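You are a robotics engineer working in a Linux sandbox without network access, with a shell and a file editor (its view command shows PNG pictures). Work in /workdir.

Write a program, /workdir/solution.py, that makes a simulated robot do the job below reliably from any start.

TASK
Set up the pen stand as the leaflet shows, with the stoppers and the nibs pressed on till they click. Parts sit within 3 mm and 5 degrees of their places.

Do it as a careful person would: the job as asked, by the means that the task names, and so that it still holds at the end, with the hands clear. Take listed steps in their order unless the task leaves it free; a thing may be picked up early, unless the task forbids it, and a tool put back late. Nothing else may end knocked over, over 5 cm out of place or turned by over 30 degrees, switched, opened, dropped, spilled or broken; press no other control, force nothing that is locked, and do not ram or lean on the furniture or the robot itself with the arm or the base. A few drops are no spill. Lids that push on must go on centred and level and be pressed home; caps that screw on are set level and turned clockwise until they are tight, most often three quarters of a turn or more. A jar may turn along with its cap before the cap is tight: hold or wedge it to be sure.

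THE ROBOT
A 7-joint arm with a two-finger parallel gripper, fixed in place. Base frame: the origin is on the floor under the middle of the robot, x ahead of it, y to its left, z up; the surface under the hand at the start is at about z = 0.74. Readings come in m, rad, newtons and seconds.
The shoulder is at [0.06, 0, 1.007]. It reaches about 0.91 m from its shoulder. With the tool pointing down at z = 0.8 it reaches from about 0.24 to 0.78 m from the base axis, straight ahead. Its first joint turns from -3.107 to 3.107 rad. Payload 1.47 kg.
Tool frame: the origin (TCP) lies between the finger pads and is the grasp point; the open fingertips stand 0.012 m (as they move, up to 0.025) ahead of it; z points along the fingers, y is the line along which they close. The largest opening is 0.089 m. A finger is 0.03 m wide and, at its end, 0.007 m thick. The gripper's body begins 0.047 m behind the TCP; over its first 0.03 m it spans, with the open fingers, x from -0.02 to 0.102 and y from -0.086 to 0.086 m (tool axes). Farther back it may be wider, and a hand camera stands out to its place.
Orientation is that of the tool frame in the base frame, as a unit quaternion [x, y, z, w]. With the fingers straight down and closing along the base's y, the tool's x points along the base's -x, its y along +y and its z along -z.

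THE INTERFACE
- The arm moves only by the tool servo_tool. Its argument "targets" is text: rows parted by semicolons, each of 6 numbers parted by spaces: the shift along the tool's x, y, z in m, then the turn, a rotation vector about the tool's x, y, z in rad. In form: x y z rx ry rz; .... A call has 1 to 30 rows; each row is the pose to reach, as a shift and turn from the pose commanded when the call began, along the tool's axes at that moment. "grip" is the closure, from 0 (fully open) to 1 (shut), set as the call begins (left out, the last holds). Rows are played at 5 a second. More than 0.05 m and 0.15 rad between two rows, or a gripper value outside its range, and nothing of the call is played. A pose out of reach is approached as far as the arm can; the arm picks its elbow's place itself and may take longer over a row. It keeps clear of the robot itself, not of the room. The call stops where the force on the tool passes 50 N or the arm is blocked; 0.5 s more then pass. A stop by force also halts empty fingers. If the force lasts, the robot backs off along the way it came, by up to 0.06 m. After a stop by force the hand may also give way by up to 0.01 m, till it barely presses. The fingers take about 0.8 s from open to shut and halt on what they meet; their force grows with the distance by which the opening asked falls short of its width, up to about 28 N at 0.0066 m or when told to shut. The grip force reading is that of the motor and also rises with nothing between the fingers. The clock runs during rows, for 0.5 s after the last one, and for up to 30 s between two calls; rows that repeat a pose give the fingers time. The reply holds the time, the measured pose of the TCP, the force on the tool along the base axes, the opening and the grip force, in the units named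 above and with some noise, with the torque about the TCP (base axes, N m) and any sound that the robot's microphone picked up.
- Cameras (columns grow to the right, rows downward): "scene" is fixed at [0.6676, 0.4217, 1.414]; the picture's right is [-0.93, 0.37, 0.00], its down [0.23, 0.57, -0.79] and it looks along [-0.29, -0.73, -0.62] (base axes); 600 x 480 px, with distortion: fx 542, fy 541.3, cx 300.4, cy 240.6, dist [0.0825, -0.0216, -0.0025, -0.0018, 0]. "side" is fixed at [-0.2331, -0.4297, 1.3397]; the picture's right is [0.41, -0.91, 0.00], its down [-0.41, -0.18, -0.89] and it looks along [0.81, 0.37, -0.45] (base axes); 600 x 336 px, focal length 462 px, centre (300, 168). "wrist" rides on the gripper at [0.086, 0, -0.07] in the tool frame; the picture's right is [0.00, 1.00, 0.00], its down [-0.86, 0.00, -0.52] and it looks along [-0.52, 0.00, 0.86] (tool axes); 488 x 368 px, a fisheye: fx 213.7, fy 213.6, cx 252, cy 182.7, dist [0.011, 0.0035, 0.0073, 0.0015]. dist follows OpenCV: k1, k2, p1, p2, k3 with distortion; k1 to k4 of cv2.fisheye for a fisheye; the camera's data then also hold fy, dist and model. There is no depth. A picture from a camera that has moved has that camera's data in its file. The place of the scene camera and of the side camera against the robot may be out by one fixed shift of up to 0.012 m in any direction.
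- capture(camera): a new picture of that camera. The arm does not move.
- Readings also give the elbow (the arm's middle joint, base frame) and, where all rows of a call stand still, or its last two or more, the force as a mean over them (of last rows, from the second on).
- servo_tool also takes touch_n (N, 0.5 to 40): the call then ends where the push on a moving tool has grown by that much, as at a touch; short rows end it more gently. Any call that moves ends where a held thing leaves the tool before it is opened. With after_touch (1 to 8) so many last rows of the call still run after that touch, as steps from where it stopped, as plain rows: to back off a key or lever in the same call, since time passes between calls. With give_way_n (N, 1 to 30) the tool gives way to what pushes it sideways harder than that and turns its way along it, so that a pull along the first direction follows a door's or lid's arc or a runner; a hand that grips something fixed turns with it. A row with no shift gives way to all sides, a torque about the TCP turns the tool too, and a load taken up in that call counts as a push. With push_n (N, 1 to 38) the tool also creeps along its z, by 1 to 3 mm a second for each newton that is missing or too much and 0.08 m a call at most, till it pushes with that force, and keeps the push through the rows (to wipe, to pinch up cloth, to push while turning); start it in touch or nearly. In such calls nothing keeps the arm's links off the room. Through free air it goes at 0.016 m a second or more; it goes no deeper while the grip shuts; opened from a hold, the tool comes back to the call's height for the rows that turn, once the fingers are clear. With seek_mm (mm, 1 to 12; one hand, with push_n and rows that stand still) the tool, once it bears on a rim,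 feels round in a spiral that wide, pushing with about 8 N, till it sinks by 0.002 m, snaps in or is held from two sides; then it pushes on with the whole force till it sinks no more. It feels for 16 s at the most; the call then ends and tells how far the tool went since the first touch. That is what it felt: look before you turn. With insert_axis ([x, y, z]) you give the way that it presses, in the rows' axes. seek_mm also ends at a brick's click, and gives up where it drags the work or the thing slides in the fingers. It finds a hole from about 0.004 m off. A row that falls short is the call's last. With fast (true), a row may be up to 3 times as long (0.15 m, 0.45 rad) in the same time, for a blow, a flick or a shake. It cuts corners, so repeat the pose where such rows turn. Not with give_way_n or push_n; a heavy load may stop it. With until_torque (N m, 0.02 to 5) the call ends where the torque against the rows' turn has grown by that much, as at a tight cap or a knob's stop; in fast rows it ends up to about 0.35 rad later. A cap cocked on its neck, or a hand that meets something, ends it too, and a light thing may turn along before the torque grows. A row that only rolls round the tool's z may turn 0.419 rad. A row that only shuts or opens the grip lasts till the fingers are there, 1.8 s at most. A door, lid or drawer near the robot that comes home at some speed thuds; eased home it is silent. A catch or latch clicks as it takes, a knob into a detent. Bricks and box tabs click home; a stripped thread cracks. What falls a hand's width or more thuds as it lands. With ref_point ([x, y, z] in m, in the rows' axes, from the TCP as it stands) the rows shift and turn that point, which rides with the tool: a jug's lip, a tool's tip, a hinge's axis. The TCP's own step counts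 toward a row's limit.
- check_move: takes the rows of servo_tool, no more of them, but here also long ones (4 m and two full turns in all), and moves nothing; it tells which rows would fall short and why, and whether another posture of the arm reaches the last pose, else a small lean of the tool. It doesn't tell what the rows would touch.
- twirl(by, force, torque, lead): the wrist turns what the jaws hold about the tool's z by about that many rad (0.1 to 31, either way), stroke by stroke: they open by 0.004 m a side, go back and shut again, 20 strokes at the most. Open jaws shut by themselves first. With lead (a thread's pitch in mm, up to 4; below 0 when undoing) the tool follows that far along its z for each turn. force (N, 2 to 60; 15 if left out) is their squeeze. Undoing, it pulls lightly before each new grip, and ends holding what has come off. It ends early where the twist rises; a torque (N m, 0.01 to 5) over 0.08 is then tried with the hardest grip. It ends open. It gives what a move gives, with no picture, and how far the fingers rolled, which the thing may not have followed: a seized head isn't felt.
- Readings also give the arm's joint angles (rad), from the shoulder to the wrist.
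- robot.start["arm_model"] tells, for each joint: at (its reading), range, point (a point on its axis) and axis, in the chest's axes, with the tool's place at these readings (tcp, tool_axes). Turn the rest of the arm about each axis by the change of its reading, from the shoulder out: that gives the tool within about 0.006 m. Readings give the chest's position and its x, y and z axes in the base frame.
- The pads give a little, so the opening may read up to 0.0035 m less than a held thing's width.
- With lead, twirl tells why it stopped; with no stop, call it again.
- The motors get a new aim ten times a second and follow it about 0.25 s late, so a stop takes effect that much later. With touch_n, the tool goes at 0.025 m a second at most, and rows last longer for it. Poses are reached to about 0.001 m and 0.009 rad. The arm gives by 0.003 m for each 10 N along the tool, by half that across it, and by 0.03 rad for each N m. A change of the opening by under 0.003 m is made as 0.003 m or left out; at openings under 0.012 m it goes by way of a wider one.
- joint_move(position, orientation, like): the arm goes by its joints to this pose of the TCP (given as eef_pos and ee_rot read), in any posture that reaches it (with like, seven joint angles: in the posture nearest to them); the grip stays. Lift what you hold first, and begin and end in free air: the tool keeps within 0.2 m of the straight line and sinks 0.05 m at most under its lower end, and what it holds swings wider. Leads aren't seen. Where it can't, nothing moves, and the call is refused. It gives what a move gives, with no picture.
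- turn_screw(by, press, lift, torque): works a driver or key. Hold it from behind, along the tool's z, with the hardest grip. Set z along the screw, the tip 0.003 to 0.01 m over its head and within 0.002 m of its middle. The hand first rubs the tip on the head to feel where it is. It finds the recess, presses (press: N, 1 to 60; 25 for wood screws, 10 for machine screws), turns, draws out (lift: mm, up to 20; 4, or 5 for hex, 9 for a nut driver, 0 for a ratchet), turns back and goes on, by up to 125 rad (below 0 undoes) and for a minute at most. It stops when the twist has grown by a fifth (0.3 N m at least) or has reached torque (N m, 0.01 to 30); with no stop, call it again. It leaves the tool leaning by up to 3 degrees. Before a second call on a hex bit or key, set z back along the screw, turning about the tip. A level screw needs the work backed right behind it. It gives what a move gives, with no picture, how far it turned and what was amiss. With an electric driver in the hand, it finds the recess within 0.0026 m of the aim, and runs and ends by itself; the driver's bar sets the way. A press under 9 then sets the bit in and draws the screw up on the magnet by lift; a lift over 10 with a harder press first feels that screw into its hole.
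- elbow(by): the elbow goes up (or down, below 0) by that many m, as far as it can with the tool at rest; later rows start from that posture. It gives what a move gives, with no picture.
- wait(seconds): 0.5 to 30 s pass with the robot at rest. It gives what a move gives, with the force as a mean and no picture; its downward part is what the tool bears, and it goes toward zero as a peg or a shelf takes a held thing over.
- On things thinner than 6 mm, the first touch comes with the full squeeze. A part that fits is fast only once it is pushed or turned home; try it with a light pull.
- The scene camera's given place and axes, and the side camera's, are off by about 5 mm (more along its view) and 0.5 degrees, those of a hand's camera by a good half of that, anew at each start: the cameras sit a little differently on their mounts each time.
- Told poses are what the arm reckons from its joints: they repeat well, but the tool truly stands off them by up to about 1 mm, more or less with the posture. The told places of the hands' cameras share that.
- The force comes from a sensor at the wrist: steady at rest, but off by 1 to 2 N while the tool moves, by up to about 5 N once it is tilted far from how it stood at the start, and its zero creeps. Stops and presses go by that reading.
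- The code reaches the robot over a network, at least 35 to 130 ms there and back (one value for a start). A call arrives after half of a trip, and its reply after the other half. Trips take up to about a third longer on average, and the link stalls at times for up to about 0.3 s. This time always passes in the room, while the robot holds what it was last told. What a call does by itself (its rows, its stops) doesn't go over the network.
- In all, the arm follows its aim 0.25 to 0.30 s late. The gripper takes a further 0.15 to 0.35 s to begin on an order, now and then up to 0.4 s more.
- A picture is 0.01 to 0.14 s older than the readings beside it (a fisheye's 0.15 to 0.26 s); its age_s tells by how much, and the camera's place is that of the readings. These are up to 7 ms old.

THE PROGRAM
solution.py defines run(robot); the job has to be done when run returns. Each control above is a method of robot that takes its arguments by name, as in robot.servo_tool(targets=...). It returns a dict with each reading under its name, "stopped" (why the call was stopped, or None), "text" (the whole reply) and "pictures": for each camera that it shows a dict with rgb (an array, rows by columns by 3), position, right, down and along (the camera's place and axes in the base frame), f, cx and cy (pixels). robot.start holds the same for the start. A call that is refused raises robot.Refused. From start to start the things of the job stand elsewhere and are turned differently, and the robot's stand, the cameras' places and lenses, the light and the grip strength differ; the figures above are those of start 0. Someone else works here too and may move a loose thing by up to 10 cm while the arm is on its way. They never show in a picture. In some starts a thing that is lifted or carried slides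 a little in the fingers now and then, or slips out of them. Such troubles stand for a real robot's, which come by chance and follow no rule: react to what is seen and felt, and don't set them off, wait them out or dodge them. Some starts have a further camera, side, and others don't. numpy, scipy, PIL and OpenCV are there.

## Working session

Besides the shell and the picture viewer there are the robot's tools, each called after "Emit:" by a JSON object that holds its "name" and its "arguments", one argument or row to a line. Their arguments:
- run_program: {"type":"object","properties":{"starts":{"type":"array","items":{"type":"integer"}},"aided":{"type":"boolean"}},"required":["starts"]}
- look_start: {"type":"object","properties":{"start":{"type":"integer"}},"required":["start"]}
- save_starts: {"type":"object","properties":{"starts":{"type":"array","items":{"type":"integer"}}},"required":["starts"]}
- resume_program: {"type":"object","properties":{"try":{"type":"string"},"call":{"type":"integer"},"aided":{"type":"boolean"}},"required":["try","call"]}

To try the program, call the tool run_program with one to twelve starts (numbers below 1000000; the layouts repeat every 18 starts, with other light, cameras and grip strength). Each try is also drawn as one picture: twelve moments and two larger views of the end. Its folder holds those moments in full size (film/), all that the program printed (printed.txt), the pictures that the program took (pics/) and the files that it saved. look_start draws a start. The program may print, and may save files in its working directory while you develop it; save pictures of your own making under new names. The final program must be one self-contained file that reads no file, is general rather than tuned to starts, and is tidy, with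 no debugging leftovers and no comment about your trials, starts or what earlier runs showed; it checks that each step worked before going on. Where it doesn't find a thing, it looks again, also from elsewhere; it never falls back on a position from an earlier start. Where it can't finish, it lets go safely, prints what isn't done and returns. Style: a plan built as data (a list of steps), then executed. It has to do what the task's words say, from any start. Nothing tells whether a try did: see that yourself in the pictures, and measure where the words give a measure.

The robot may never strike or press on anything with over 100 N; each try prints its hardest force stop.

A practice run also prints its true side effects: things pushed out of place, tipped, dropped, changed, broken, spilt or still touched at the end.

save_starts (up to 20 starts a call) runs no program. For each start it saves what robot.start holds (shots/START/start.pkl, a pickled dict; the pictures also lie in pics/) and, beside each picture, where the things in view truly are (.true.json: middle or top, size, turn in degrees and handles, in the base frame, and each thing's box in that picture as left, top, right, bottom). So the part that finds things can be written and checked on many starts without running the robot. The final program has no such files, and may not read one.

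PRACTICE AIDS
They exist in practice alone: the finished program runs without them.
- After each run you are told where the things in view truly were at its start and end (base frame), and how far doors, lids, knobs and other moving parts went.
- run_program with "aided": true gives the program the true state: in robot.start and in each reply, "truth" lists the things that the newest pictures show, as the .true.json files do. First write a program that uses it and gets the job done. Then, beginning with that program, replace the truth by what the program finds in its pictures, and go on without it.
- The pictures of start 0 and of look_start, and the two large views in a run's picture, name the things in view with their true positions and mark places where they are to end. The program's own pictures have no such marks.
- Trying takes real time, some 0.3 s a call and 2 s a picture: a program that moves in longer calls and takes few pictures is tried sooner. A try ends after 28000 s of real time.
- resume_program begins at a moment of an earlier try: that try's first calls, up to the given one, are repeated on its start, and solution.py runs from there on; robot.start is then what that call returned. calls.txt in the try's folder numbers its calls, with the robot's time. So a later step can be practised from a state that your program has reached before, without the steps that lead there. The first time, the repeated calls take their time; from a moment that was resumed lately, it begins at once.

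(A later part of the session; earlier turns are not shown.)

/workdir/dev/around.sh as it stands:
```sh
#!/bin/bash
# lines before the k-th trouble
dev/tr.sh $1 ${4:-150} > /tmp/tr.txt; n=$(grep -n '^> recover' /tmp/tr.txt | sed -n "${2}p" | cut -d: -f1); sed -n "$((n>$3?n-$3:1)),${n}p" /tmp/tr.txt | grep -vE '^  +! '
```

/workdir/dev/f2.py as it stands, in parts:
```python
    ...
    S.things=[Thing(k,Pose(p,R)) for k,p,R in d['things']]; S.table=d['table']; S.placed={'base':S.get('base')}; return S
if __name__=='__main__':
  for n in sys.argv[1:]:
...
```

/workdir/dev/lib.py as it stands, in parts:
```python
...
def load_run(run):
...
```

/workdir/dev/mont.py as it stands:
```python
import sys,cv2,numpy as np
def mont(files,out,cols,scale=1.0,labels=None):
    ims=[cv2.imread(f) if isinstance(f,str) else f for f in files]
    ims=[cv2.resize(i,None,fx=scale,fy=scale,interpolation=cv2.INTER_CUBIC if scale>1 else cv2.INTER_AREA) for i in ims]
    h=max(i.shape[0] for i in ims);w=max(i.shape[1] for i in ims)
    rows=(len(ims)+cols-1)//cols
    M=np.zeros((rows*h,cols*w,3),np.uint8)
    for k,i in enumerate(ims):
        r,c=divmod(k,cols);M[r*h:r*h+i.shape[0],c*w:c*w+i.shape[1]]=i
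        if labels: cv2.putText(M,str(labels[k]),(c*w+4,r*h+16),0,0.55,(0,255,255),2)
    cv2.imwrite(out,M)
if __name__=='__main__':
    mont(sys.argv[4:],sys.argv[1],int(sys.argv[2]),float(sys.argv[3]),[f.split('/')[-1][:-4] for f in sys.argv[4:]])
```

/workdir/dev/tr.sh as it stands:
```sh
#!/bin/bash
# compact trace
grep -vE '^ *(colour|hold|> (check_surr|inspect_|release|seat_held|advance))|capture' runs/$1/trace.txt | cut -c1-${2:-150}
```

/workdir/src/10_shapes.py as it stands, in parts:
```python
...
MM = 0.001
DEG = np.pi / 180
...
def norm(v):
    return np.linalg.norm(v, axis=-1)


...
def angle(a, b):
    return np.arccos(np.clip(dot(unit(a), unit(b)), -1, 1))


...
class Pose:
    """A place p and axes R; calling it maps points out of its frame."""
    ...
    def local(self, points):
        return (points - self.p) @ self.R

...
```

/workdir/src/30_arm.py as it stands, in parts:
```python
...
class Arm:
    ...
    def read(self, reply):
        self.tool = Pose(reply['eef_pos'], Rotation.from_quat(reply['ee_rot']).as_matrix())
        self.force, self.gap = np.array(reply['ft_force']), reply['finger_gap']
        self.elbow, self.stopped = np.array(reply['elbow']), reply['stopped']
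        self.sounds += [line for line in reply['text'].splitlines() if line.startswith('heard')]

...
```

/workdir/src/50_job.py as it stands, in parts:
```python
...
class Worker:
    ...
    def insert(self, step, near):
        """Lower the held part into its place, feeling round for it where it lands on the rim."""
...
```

```bash
cd /workdir; dev/tr.sh 018_start45 165 | sed -n '/choose left nib/,$p' | head -24;  dev/around.sh 018_start47 1 8 170;  dev/around.sh 018_start47 2 70 170 | grep -vE '^ (confirm|[a-z ]*@)' | tail -32
```

```text
 > choose left nib cpu235
  = nib@(602.8 0.3 799.0) t0.0 h-88 [err(-0.2 -0.7 -0.0) t0 y-88] T(cost 2.7 pick (602.8 0.3 809.3)t180 place (716.5 82.0 923.8)t180 goal (716.5 82.0 894.5)t0 w8.0) 
 > take nib@(602.8 0.3 799.0) t0.0 h-88 [err(-0.2 -0.7 -0.0) t0 y-88] T(cost 2.7 pick (602.8 0.3 809.3)t180 place (716.5 82.0 923.8)t180 goal (716.5 82.0 894.5)t0 w8
  #183 t268 r1 grip=0.775 (588.4 80.3 945.3) lean0 j(0.0 0.0 1.1 -0.0) F(0.4 0.0 0.2) gap20.1 gf0  
  #184 t273 r18  (602.5 0.3 854.3) lean0 j(0.1 -0.0 0.9 -1.3) F(0.2 0.0 0.8) gap20.1 gf0  
  refit 0.87 moved(-0.4 0.5 -0.0) nib@(602.4 0.8 799.0) t0.0 h-88 [err(-0.6 -0.2 -0.0) t0 y-88]
  confirm 0.79 
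  #186 t274 r3  (602.9 1.4 834.3) lean0 j(0.1 -0.0 0.8 -1.3) F(0.3 0.2 0.6) gap20.1 gf0  
  #187 t275 r2  (602.4 -0.0 834.5) lean0 j(0.1 -0.0 0.8 -1.3) F(0.7 0.3 0.8) gap20.1 gf0  
  #188 t276 r2  (601.9 1.1 834.6) lean0 j(0.1 -0.0 0.8 -1.3) F(0.7 0.5 0.7) gap20.1 gf0  
  #189 t278 r7 touch_n=4 (602.2 0.8 808.8) lean0 j(0.1 -0.0 0.8 -1.3) F(0.6 -0.2 0.6) gap20.1 gf0  
  #190 t280 r1 grip=1 (602.3 0.8 808.8) lean0 j(0.1 -0.0 0.8 -1.3) F(0.7 -0.3 0.6) gap8.1 gf27  
  #191 t282 r6  (602.6 0.7 854.5) lean0 j(0.1 -0.0 0.9 -1.3) F(0.3 -0.4 1.1) gap8.1 gf27  
   refit 0.81 moved(0.4 2.0 -3.3) nib@(601.8 -2.4 840.7) t16.1 h-103 [err(-0.2 -3.4 -4.3) t0 y-88]
  > insert left nib (715.9 75.1 925.9)t164 cpu264
   #193 t289 r30  (696.9 62.3 970.3) lean13 j(-0.2 0.3 1.3 1.1) F(0.7 -0.1 0.5) gap8.1 gf27  
   #194 t291 r7  (715.8 75.8 970.5) lean16 j(-0.2 0.4 1.4 1.5) F(0.4 -0.1 0.6) gap8.1 gf26  
    refit 0.62 moved(0.0 -0.4 -0.4) nib@(716.4 82.1 957.7) t0.4 h101 [err(0.4 4.1 -3.3) t16 y101]
    refit 0.81 moved(-0.2 -0.1 0.0) black holder@(717.1 81.1 838.4) t0.3 h-84 [err(0.1 -0.9 0.4) t0 y96]
    confirm 0.79 
   #196 t293 r7 touch_n=2 (716.3 74.1 941.4) lean17 j(-0.2 0.4 1.3 1.5) F(0.3 -0.1 0.9) gap8.1 gf27  
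    refit 0.71 moved(-0.3 -2.1 0.1) nib@(716.8 81.1 928.6) t7.6 h101 [err(0.8 4.1 -3.4) t16 y101]
    refit 0.80 moved(-0.1 -0.0 0.0) black holder@(717.1 81.5 838.4) t0.5 h-84 [err(0.1 -0.5 0.4) t0 y96]
    confirm 0.78 
  = nib@(446.5 76.7 799.0) t0.0 h-89 [err(-1.5 -1.3 0.0) t0 y-89] T(cost 2.5 pick (446.5 76.7 809.3)t180 place (636.0 233.1 923.7)t180 goal (636.0 233.1 894.5)t0 w8.0) Tr
 > take nib@(446.5 76.7 799.0) t0.0 h-89 [err(-1.5 -1.3 0.0) t0 y-89] T(cost 2.5 pick (446.5 76.7 809.3)t180 place (636.0 233.1 923.7)t180 goal (636.0 233.1 894.5)t0 w8.0
  #247 t400 r1 grip=0.775 (507.3 216.9 966.9) lean1 j(0.0 0.0 1.1 -1.3) F(0.4 0.5 -0.2) gap20.1 gf0  
  #248 t404 r21  (446.1 77.0 854.1) lean0 j(-0.0 -0.0 0.7 0.1) F(0.4 0.5 -0.2) gap20.1 gf0  
  refit 0.49 moved(0.0 0.8 -0.0) nib@(446.5 77.5 799.0) t0.0 h-90 [err(-1.5 -0.5 0.0) t0 y-89]
  confirm 0.43 
 !  the nib is not where it was
> recover  cpu371
 #250 t406 r6  (446.4 77.6 899.2) lean0 j(-0.0 -0.0 0.9 0.1) F(0.4 0.5 -0.8) gap20.1 gf0  
> survey  cpu371
 #251 t413 r30  (450.1 98.0 1070.1) lean0 j(-0.3 -0.1 1.4 -2.4) F(0.4 0.5 -0.1) gap20.1 gf0  
 #252 t414 r4  (450.6 99.6 1070.0) lean0 j(-0.3 -0.1 1.4 -2.6) F(0.2 0.6 -0.4) gap20.1 gf0  
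 #254 t416 r1 grip=0 (450.6 99.6 1070.0) lean0 j(-0.3 -0.1 1.4 -2.6) F(0.2 0.6 -0.3) gap88.9 gf0  
 #255 t419 r9  (514.4 162.3 965.0) lean0 j(-0.3 0.0 1.1 -2.4) F(0.1 0.5 -0.2) gap88.9 gf0  
 #257 t423 r17  (515.2 282.5 965.2) lean0 j(-0.2 0.1 1.1 -0.8) F(0.1 0.6 -0.1) gap88.9 gf0  
 #259 t427 r17  (514.4 162.3 964.6) lean0 j(-0.4 0.0 1.1 0.8) F(0.1 0.7 -0.2) gap88.9 gf0  
 #261 t431 r17  (515.3 282.8 965.3) lean0 j(-0.5 0.1 1.2 2.3) F(0.0 0.7 -0.2) gap88.9 gf0  
 mount (1.1 1.2 -5.7) (-0.04 0.31 0.01) placed ['base', 'left inkwell', 'right inkwell', 'left stopper', 'right stopper', 'black holder', 'red holder'] complete True
 > choose left nib cpu394
  = nib@(446.7 77.3 799.0) t0.0 h-89 [err(-1.3 -0.7 0.0) t0 y-89] T(cost 2.5 pick (446.7 77.3 809.3)t180 place (508.8 218.8 923.7)t180 goal (508.8 218.8 894.5)t0 w8.0) Tr
 > take nib@(446.7 77.3 799.0) t0.0 h-89 [err(-1.3 -0.7 0.0) t0 y-89] T(cost 2.5 pick (446.7 77.3 809.3)t180 place (508.8 218.8 923.7)t180 goal (508.8 218.8 894.5)t0 w8.0
  #263 t456 r1 grip=0.775 (515.3 282.7 965.3) lean0 j(-0.5 0.1 1.2 2.3) F(0.3 0.7 -0.2) gap19.8 gf0  
  #264 t462 r23  (446.1 77.1 853.7) lean0 j(-0.7 -0.1 0.7 0.8) F(0.1 0.4 0.0) gap19.8 gf0  
  refit 0.65 moved(-0.7 0.7 -0.0) nib@(446.0 78.1 799.0) t0.0 h-89 [err(-2.0 0.1 0.0) t0 y-89]
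  confirm 0.57 
  #266 t463 r3  (445.4 78.0 834.7) lean0 j(-0.7 -0.0 0.7 0.7) F(0.0 0.7 -0.4) gap19.8 gf0  
  #267 t464 r2  (446.3 78.4 833.9) lean0 j(-0.7 -0.0 0.7 0.7) F(0.2 0.7 -0.1) gap19.8 gf0  
  #268 t465 r2  (446.0 78.4 834.4) lean0 j(-0.7 -0.0 0.7 0.7) F(0.1 0.6 -0.1) gap19.8 gf0  
  #269 t467 r7 touch_n=4 (446.3 77.4 810.1) lean0 j(-0.7 0.0 0.6 0.7) F(0.3 0.7 0.0) gap19.8 gf0  
  #270 t468 r1 grip=1 (446.4 77.4 808.9) lean0 j(-0.7 0.0 0.6 0.7) F(0.3 0.7 -0.4) gap8.0 gf28  
  #271 t470 r6  (445.6 77.3 854.2) lean0 j(-0.7 -0.1 0.7 0.8) F(0.2 0.7 -0.3) gap8.0 gf28  
   refit 0.67 moved(-0.1 0.0 -0.0) nib@(444.8 77.6 844.3) t0.4 h-89 [err(-2.2 0.6 0.3) t0 y-89]
  > insert left nib (509.1 219.5 923.4)t180 cpu426
   #273 t475 r21  (509.6 218.8 969.6) lean1 j(-0.6 0.1 1.1 -0.8) F(0.3 0.8 -0.1) gap8.0 gf28  
    refit 0.67 moved(0.2 0.4 -0.2) nib@(509.5 218.6 959.5) t0.2 h6 [err(-0.5 -0.4 -0.5) t0 y7]
    refit 0.61 moved(-1.8 1.5 0.0) black holder@(508.2 219.4 838.4) t1.4 h6 [err(-1.8 0.4 0.4) t0 y106]
    confirm 0.58 
   #275 t477 r8 touch_n=2 (509.6 219.2 951.5) lean1 j(-0.7 0.1 1.1 -0.8) F(0.2 0.7 -0.8) gap8.0 gf29 stopped in row 6: the force on the tool changed by as much as was ask
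 !  the nib met something over its place
> recover  cpu432
```

```bash
cd /workdir; dev/tr.sh 018_start47 190 | sed -n '/#261 /,/#263 /p' | grep nib | head -8;  dev/tr.sh 018_start47 190 | sed -n '/#275 /,$p' | grep -vE '^ (confirm|[a-z ]*@)|lean0.*gap8.0 gf2[789]  $' | head -40
```

```text
 confirm 0.46 e0.52 nib@(509.1 218.7 913.5) t0.5 h7 [err(-0.9 -0.3 0.5) t0 y6]
 confirm 0.19 e0.30 nib@(637.3 232.5 913.4) t0.4 h142 [err(127.3 13.5 0.4) t0 y6]
 confirm 0.27 e0.39 nib@(596.5 78.8 799.0) t0.0 h91 [err(148.5 0.8 0.0) t0 y-89]
 confirm 0.23 e0.36 nib@(546.4 78.4 799.0) t0.0 h91 [err(98.4 0.4 0.0) t0 y-89]
 confirm 0.58 e0.70 nib@(446.7 77.3 799.0) t0.0 h-89 [err(-1.3 -0.7 0.0) t0 y-89]
 confirm 0.28 e0.36 nib@(493.8 76.4 799.0) t0.0 h-89 [err(45.8 -1.6 -0.0) t0 y-89]
 confirm 0.80 e0.97 nib@(640.5 401.2 743.9) t90.1 h-72 [err(130.5 182.2 -169.1) t0 y6]
 nib@(446.7 77.3 799.0) t0.0 h-89 [err(-1.3 -0.7 0.0) t0 y-89]
   #275 t477 r8 touch_n=2 (509.6 219.2 951.5) lean1 j(-0.7 0.1 1.1 -0.8) F(0.2 0.7 -0.8) gap8.0 gf29 stopped in row 6: the force on the tool changed by as much as was aske 
   !  the nib met something over its place
  !  the nib met something over its place
 !  the nib met something over its place
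> recover  cpu432
 #276 t479 r6  (509.0 219.3 997.0) lean1 j(-0.7 0.1 1.2 -0.8) F(0.0 0.7 -0.2) gap8.0 gf28  
> survey  cpu433
 #280 t488 r9  (515.2 161.4 964.6) lean0 j(-0.7 0.0 1.1 -2.4) F(0.3 0.8 -0.2) gap8.0 gf28  ['heard: thud']
 mount (1.8 1.3 -5.5) (0.02 0.19 0.06) placed ['base', 'left inkwell', 'right inkwell', 'left stopper', 'right stopper', 'red holder'] complete False
 > put_away  cpu530
  !  there is no place to put the nib down
 !  there is no place to put the nib down
> recover  cpu530
> survey  cpu545
 mount (1.4 1.4 -5.4) (0.01 0.25 0.04) placed ['base', 'left inkwell', 'right inkwell', 'left stopper', 'right stopper', 'red holder'] complete False
 > put_away  cpu642
  !  there is no place to put the nib down
 !  there is no place to put the nib down
> recover  cpu642
> survey  cpu653
 mount (1.6 1.4 -5.5) (0.03 0.22 0.08) placed ['base', 'left inkwell', 'right inkwell', 'left stopper', 'right stopper', 'red holder'] complete True
 > put_away  cpu760
  !  there is no place to put the nib down
 !  there is no place to put the nib down
> recover  cpu760
> survey  cpu775
 mount (1.6 1.3 -5.6) (-0.00 0.22 0.06) placed ['base', 'left inkwell', 'right inkwell', 'left stopper', 'right stopper', 'red holder'] complete False
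 > put_away  cpu871
  !  there is no place to put the nib down
 !  there is no place to put the nib down
> recover  cpu871
> survey  cpu888
 mount (1.5 1.1 -5.6) (-0.02 0.24 0.03) placed ['base', 'left inkwell', 'right inkwell', 'left stopper', 'right stopper', 'red holder'] complete False
 > put_away  cpu990
  !  there is no place to put the nib down
 !  there is no place to put the nib down
> recover  cpu990
> survey  cpu1005
 mount (1.1 1.1 -5.7) (-0.03 0.30 0.03) placed ['base', 'left inkwell', 'right inkwell', 'left stopper', 'right stopper', 'red holder'] complete False
 > put_away  cpu1103
```

```bash
cd /workdir; cat > dev/h1.py <<'E'
from lib import *
import re
def holds(run):
    """(n, kind, hold pose before fit, view) from the trace and truth"""
    V=load_run(run); out=[]
    lines=open(f'runs/{run}/trace.txt').read().splitlines()
    for i,l in enumerate(lines):
        if '> inspect_hold' in l:
            n=int(re.search(r'#(\d+)',lines[i+1]).group(1)); m=re.search(r'\) (inkwell|stopper|nib|black holder|red holder)@\(([-\d. ]+)\) t([\d.]+) h([-\d]+) \[err\(([-\d. ]+)\) t(\d+) y([-\d]+)',lines[i+2])
            if m: out.append((n,m.group(1),np.array(m.group(2).split(),float)*MM,np.array(m.group(5).split(),float)*MM,float(m.group(3)),int(m.group(6)),int(m.group(7)),float(lines[i+2].split()[1])))
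    return V,out
if __name__=='__main__':
  for run in sys.argv[1:]:
    V,H=holds(run); s=run+':'; last=None
    for n,kind,mid,err,t,tt,y,sh in H:
        c=next(c for c in V.log if c['n']==n); q=Pose(c['p'],c['R']).local(mid-err)*1000
        if last is None or last[0]!=kind or n-last[2]>12: s+='\n  %s %d'%(kind,n); last=(kind,q,n)
        d=q-last[1]; s+=' (%.0f %.0f %.0f|%d e%.2f)'%(*d,tt-round(angle(c['R'][:,2],-Z)/DEG),sh) if norm(d)>1.8 else ' %.2f'%sh; last=(kind,last[1],n)
    print(s.replace('\n  ','; '))
E
python3 dev/h1.py 017_start0 017_start3 018_start23 018_start26 018_start45 018_start47 018_start51
python3 - <<'E'
import sys; sys.path.insert(0,'dev')
from h1 import *
out=[];lab=[]
for run in ('017_start0','018_start45','018_start47','018_start23'):
    V,H=holds(run)
    for n,kind,mid,err,t,tt,y,sh in [h for h in H if h[1]=='nib'][:4]:
        v=V[n]; im=cv2.resize(v.rgb[175:305,205:300,::-1].astype(np.uint8),None,fx=3.6,fy=3.6,interpolation=cv2.INTER_CUBIC); out.append(np.clip(im*1.3,0,255).astype(np.uint8)); lab.append('%s %d'%(run[-2:],n))
mont(out,'/tmp/m.png',6,0.9,lab)
E
```

```text
017_start0:; inkwell 22 0.79 0.78 0.83; inkwell 39 0.73 0.81 0.80; stopper 58 0.68 0.69 0.64; stopper 130 0.72 0.74 0.63; black holder 163 0.87 0.72 0.73; red holder 183 0.82 0.66 0.72; nib 202 0.71 0.71 0.69; nib 243 0.80 0.73 0.73
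017_start3:; inkwell 20 0.73 0.73 0.81; inkwell 38 0.77 0.70 0.77; stopper 58 0.85 0.67 0.72; stopper 87 0.82 0.90 0.87; black holder 119 0.91 0.84 0.87; red holder 139 0.95 0.75 0.74; nib 158 0.72 0.68 0.83; nib 184 0.89 0.74 0.95
018_start23:; inkwell 25 0.81 0.85 0.84; inkwell 42 0.80 0.79 0.80; inkwell 152 0.84 (0 -0 6|0 e0.88); stopper 169 0.94 0.83 0.94; stopper 203 0.85 0.84 0.85; black holder 259 0.97 0.83 0.88; red holder 279 0.84 0.80 0.72; nib 298 0.94 0.82 0.90; nib 328 0.89 0.89 0.78
018_start26:; inkwell 23 0.83 0.90 0.88; inkwell 40 0.77 0.81 0.80; stopper 74 0.89 0.81 0.94; stopper 116 0.88 0.87; stopper 132 0.76 0.63; stopper 147 0.92 0.74 0.86; black holder 188 0.90 0.92 0.95; red holder 205 0.84 0.84 0.88; nib 222 0.89 0.80 0.79; nib 252 0.75 0.79 0.83
018_start45:; inkwell 25 0.82 0.74 0.82; inkwell 46 0.83 0.83; inkwell 61 0.80 0.81 0.82; stopper 78 0.78 0.89 0.92; stopper 115 0.89 0.84 0.79; black holder 154 0.91 0.92 0.96; red holder 173 0.93 0.74 0.81; nib 192 0.81 0.62 0.71; nib 276 0.71 0.65 0.75
018_start47:; inkwell 23 0.77 0.76 0.72; inkwell 43 0.70 0.65; inkwell 61 0.60 0.68 0.67; stopper 78 0.54 0.38 0.64; stopper 110 0.70 0.57; stopper 127 0.74 0.48; stopper 145 0.59 0.49 0.72; black holder 178 0.65 0.72 0.69; red holder 199 0.79 0.90 0.94; nib 218 0.78 0.89 0.83; nib 272 0.67 0.67; nib 503 0.84 0.79
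018_start51:; inkwell 23 0.79 0.78 0.80; inkwell 54 0.71 0.70; inkwell 71 0.57 (-0 -1 2|0 e0.79) (0 -1 2|0 e0.81); stopper 88 0.67 0.68 0.76; stopper 134 0.82 0.66 0.76; black holder 163 0.84 0.75 0.81; red holder 180 0.80 0.78 0.69; nib 197 0.78 0.67 0.68; nib 226 0.89 0.68 0.68
```

View /tmp/m.png

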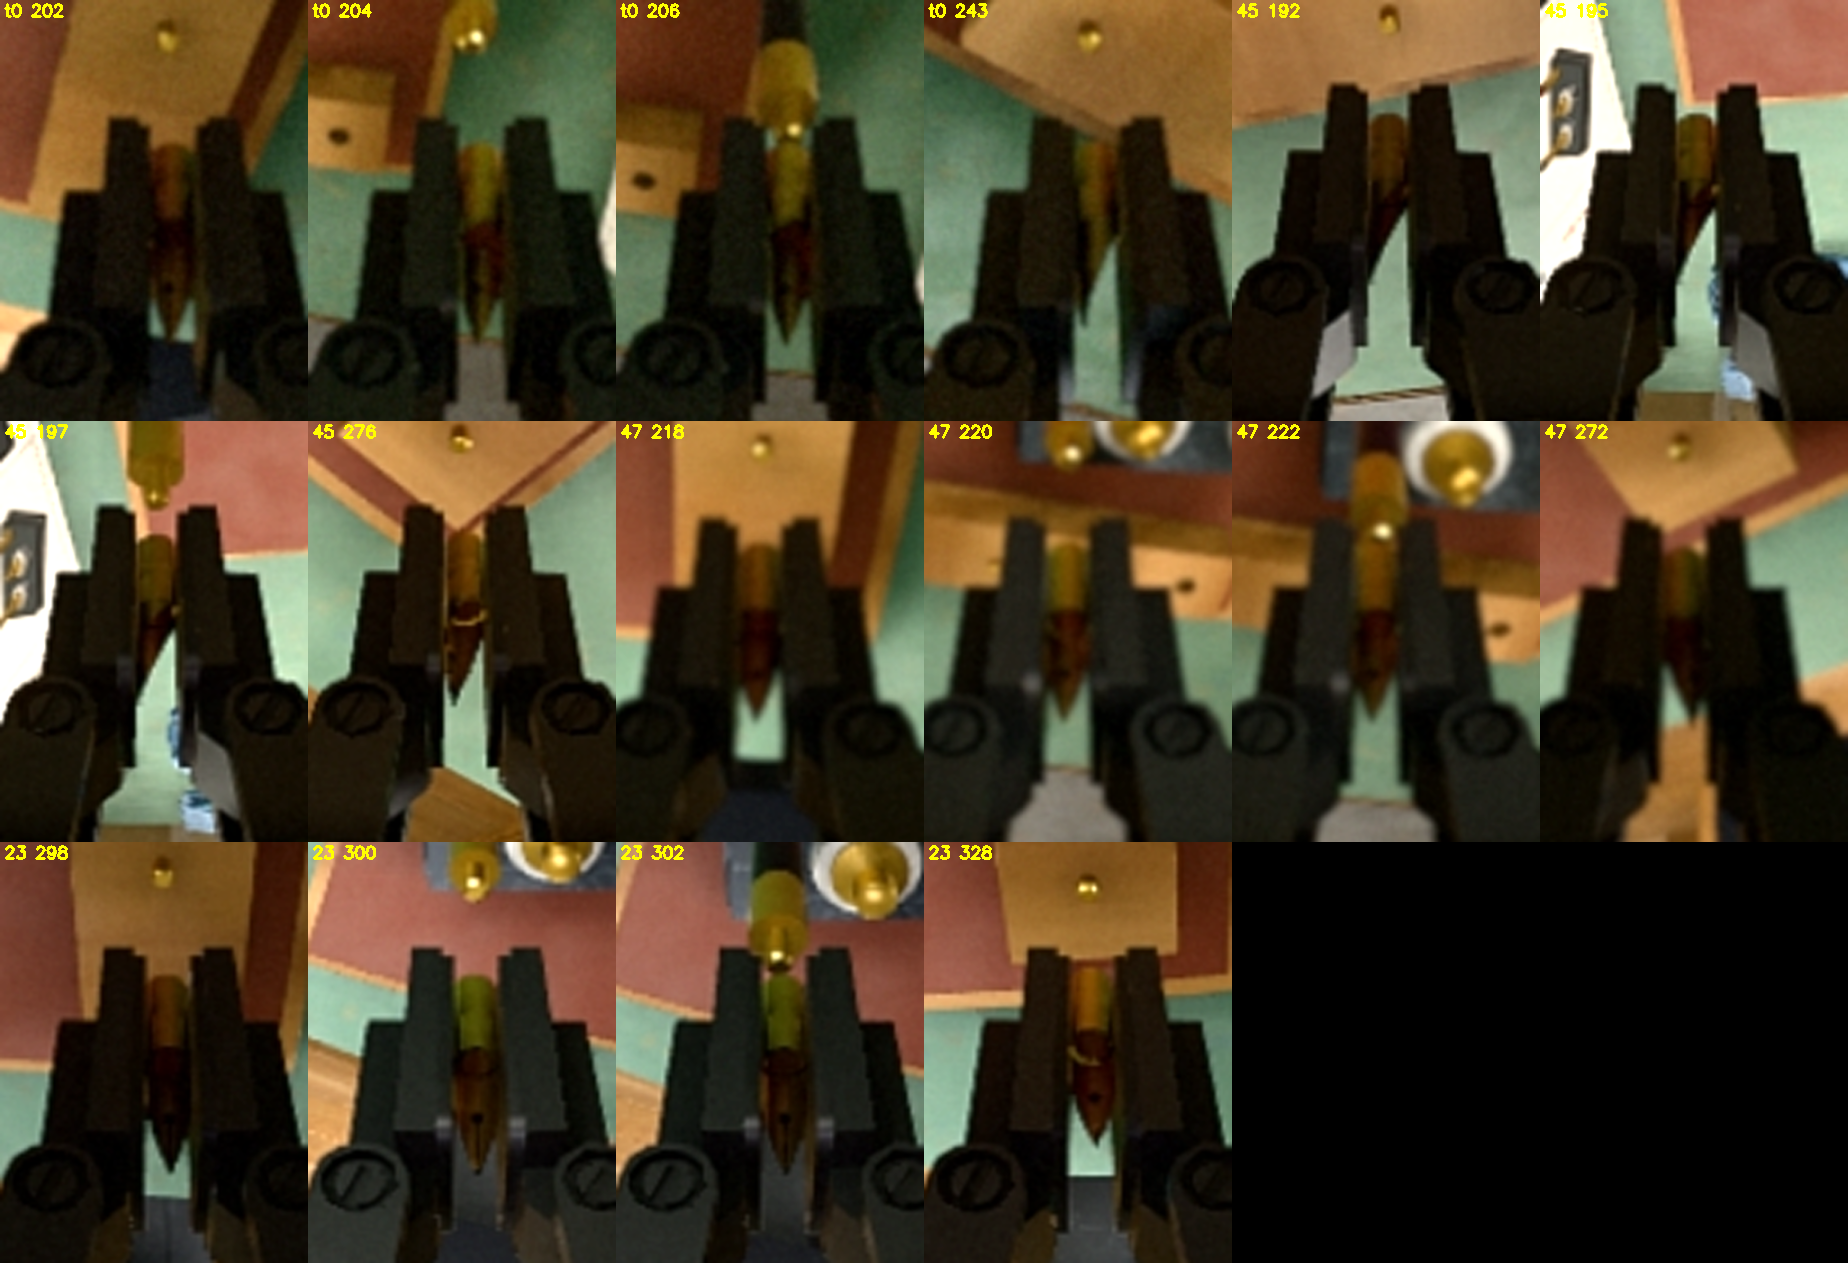

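```bash
cd /workdir; ls; wc -l src/*.py
```

```text
__pycache__
dev
pics
runs
shots
solution.py
src
start0
  352 src/10_shapes.py
  173 src/20_view.py
  224 src/25_find.py
  106 src/27_scene.py
  118 src/30_arm.py
  196 src/40_plan.py
  376 src/50_job.py
 1545 total
```

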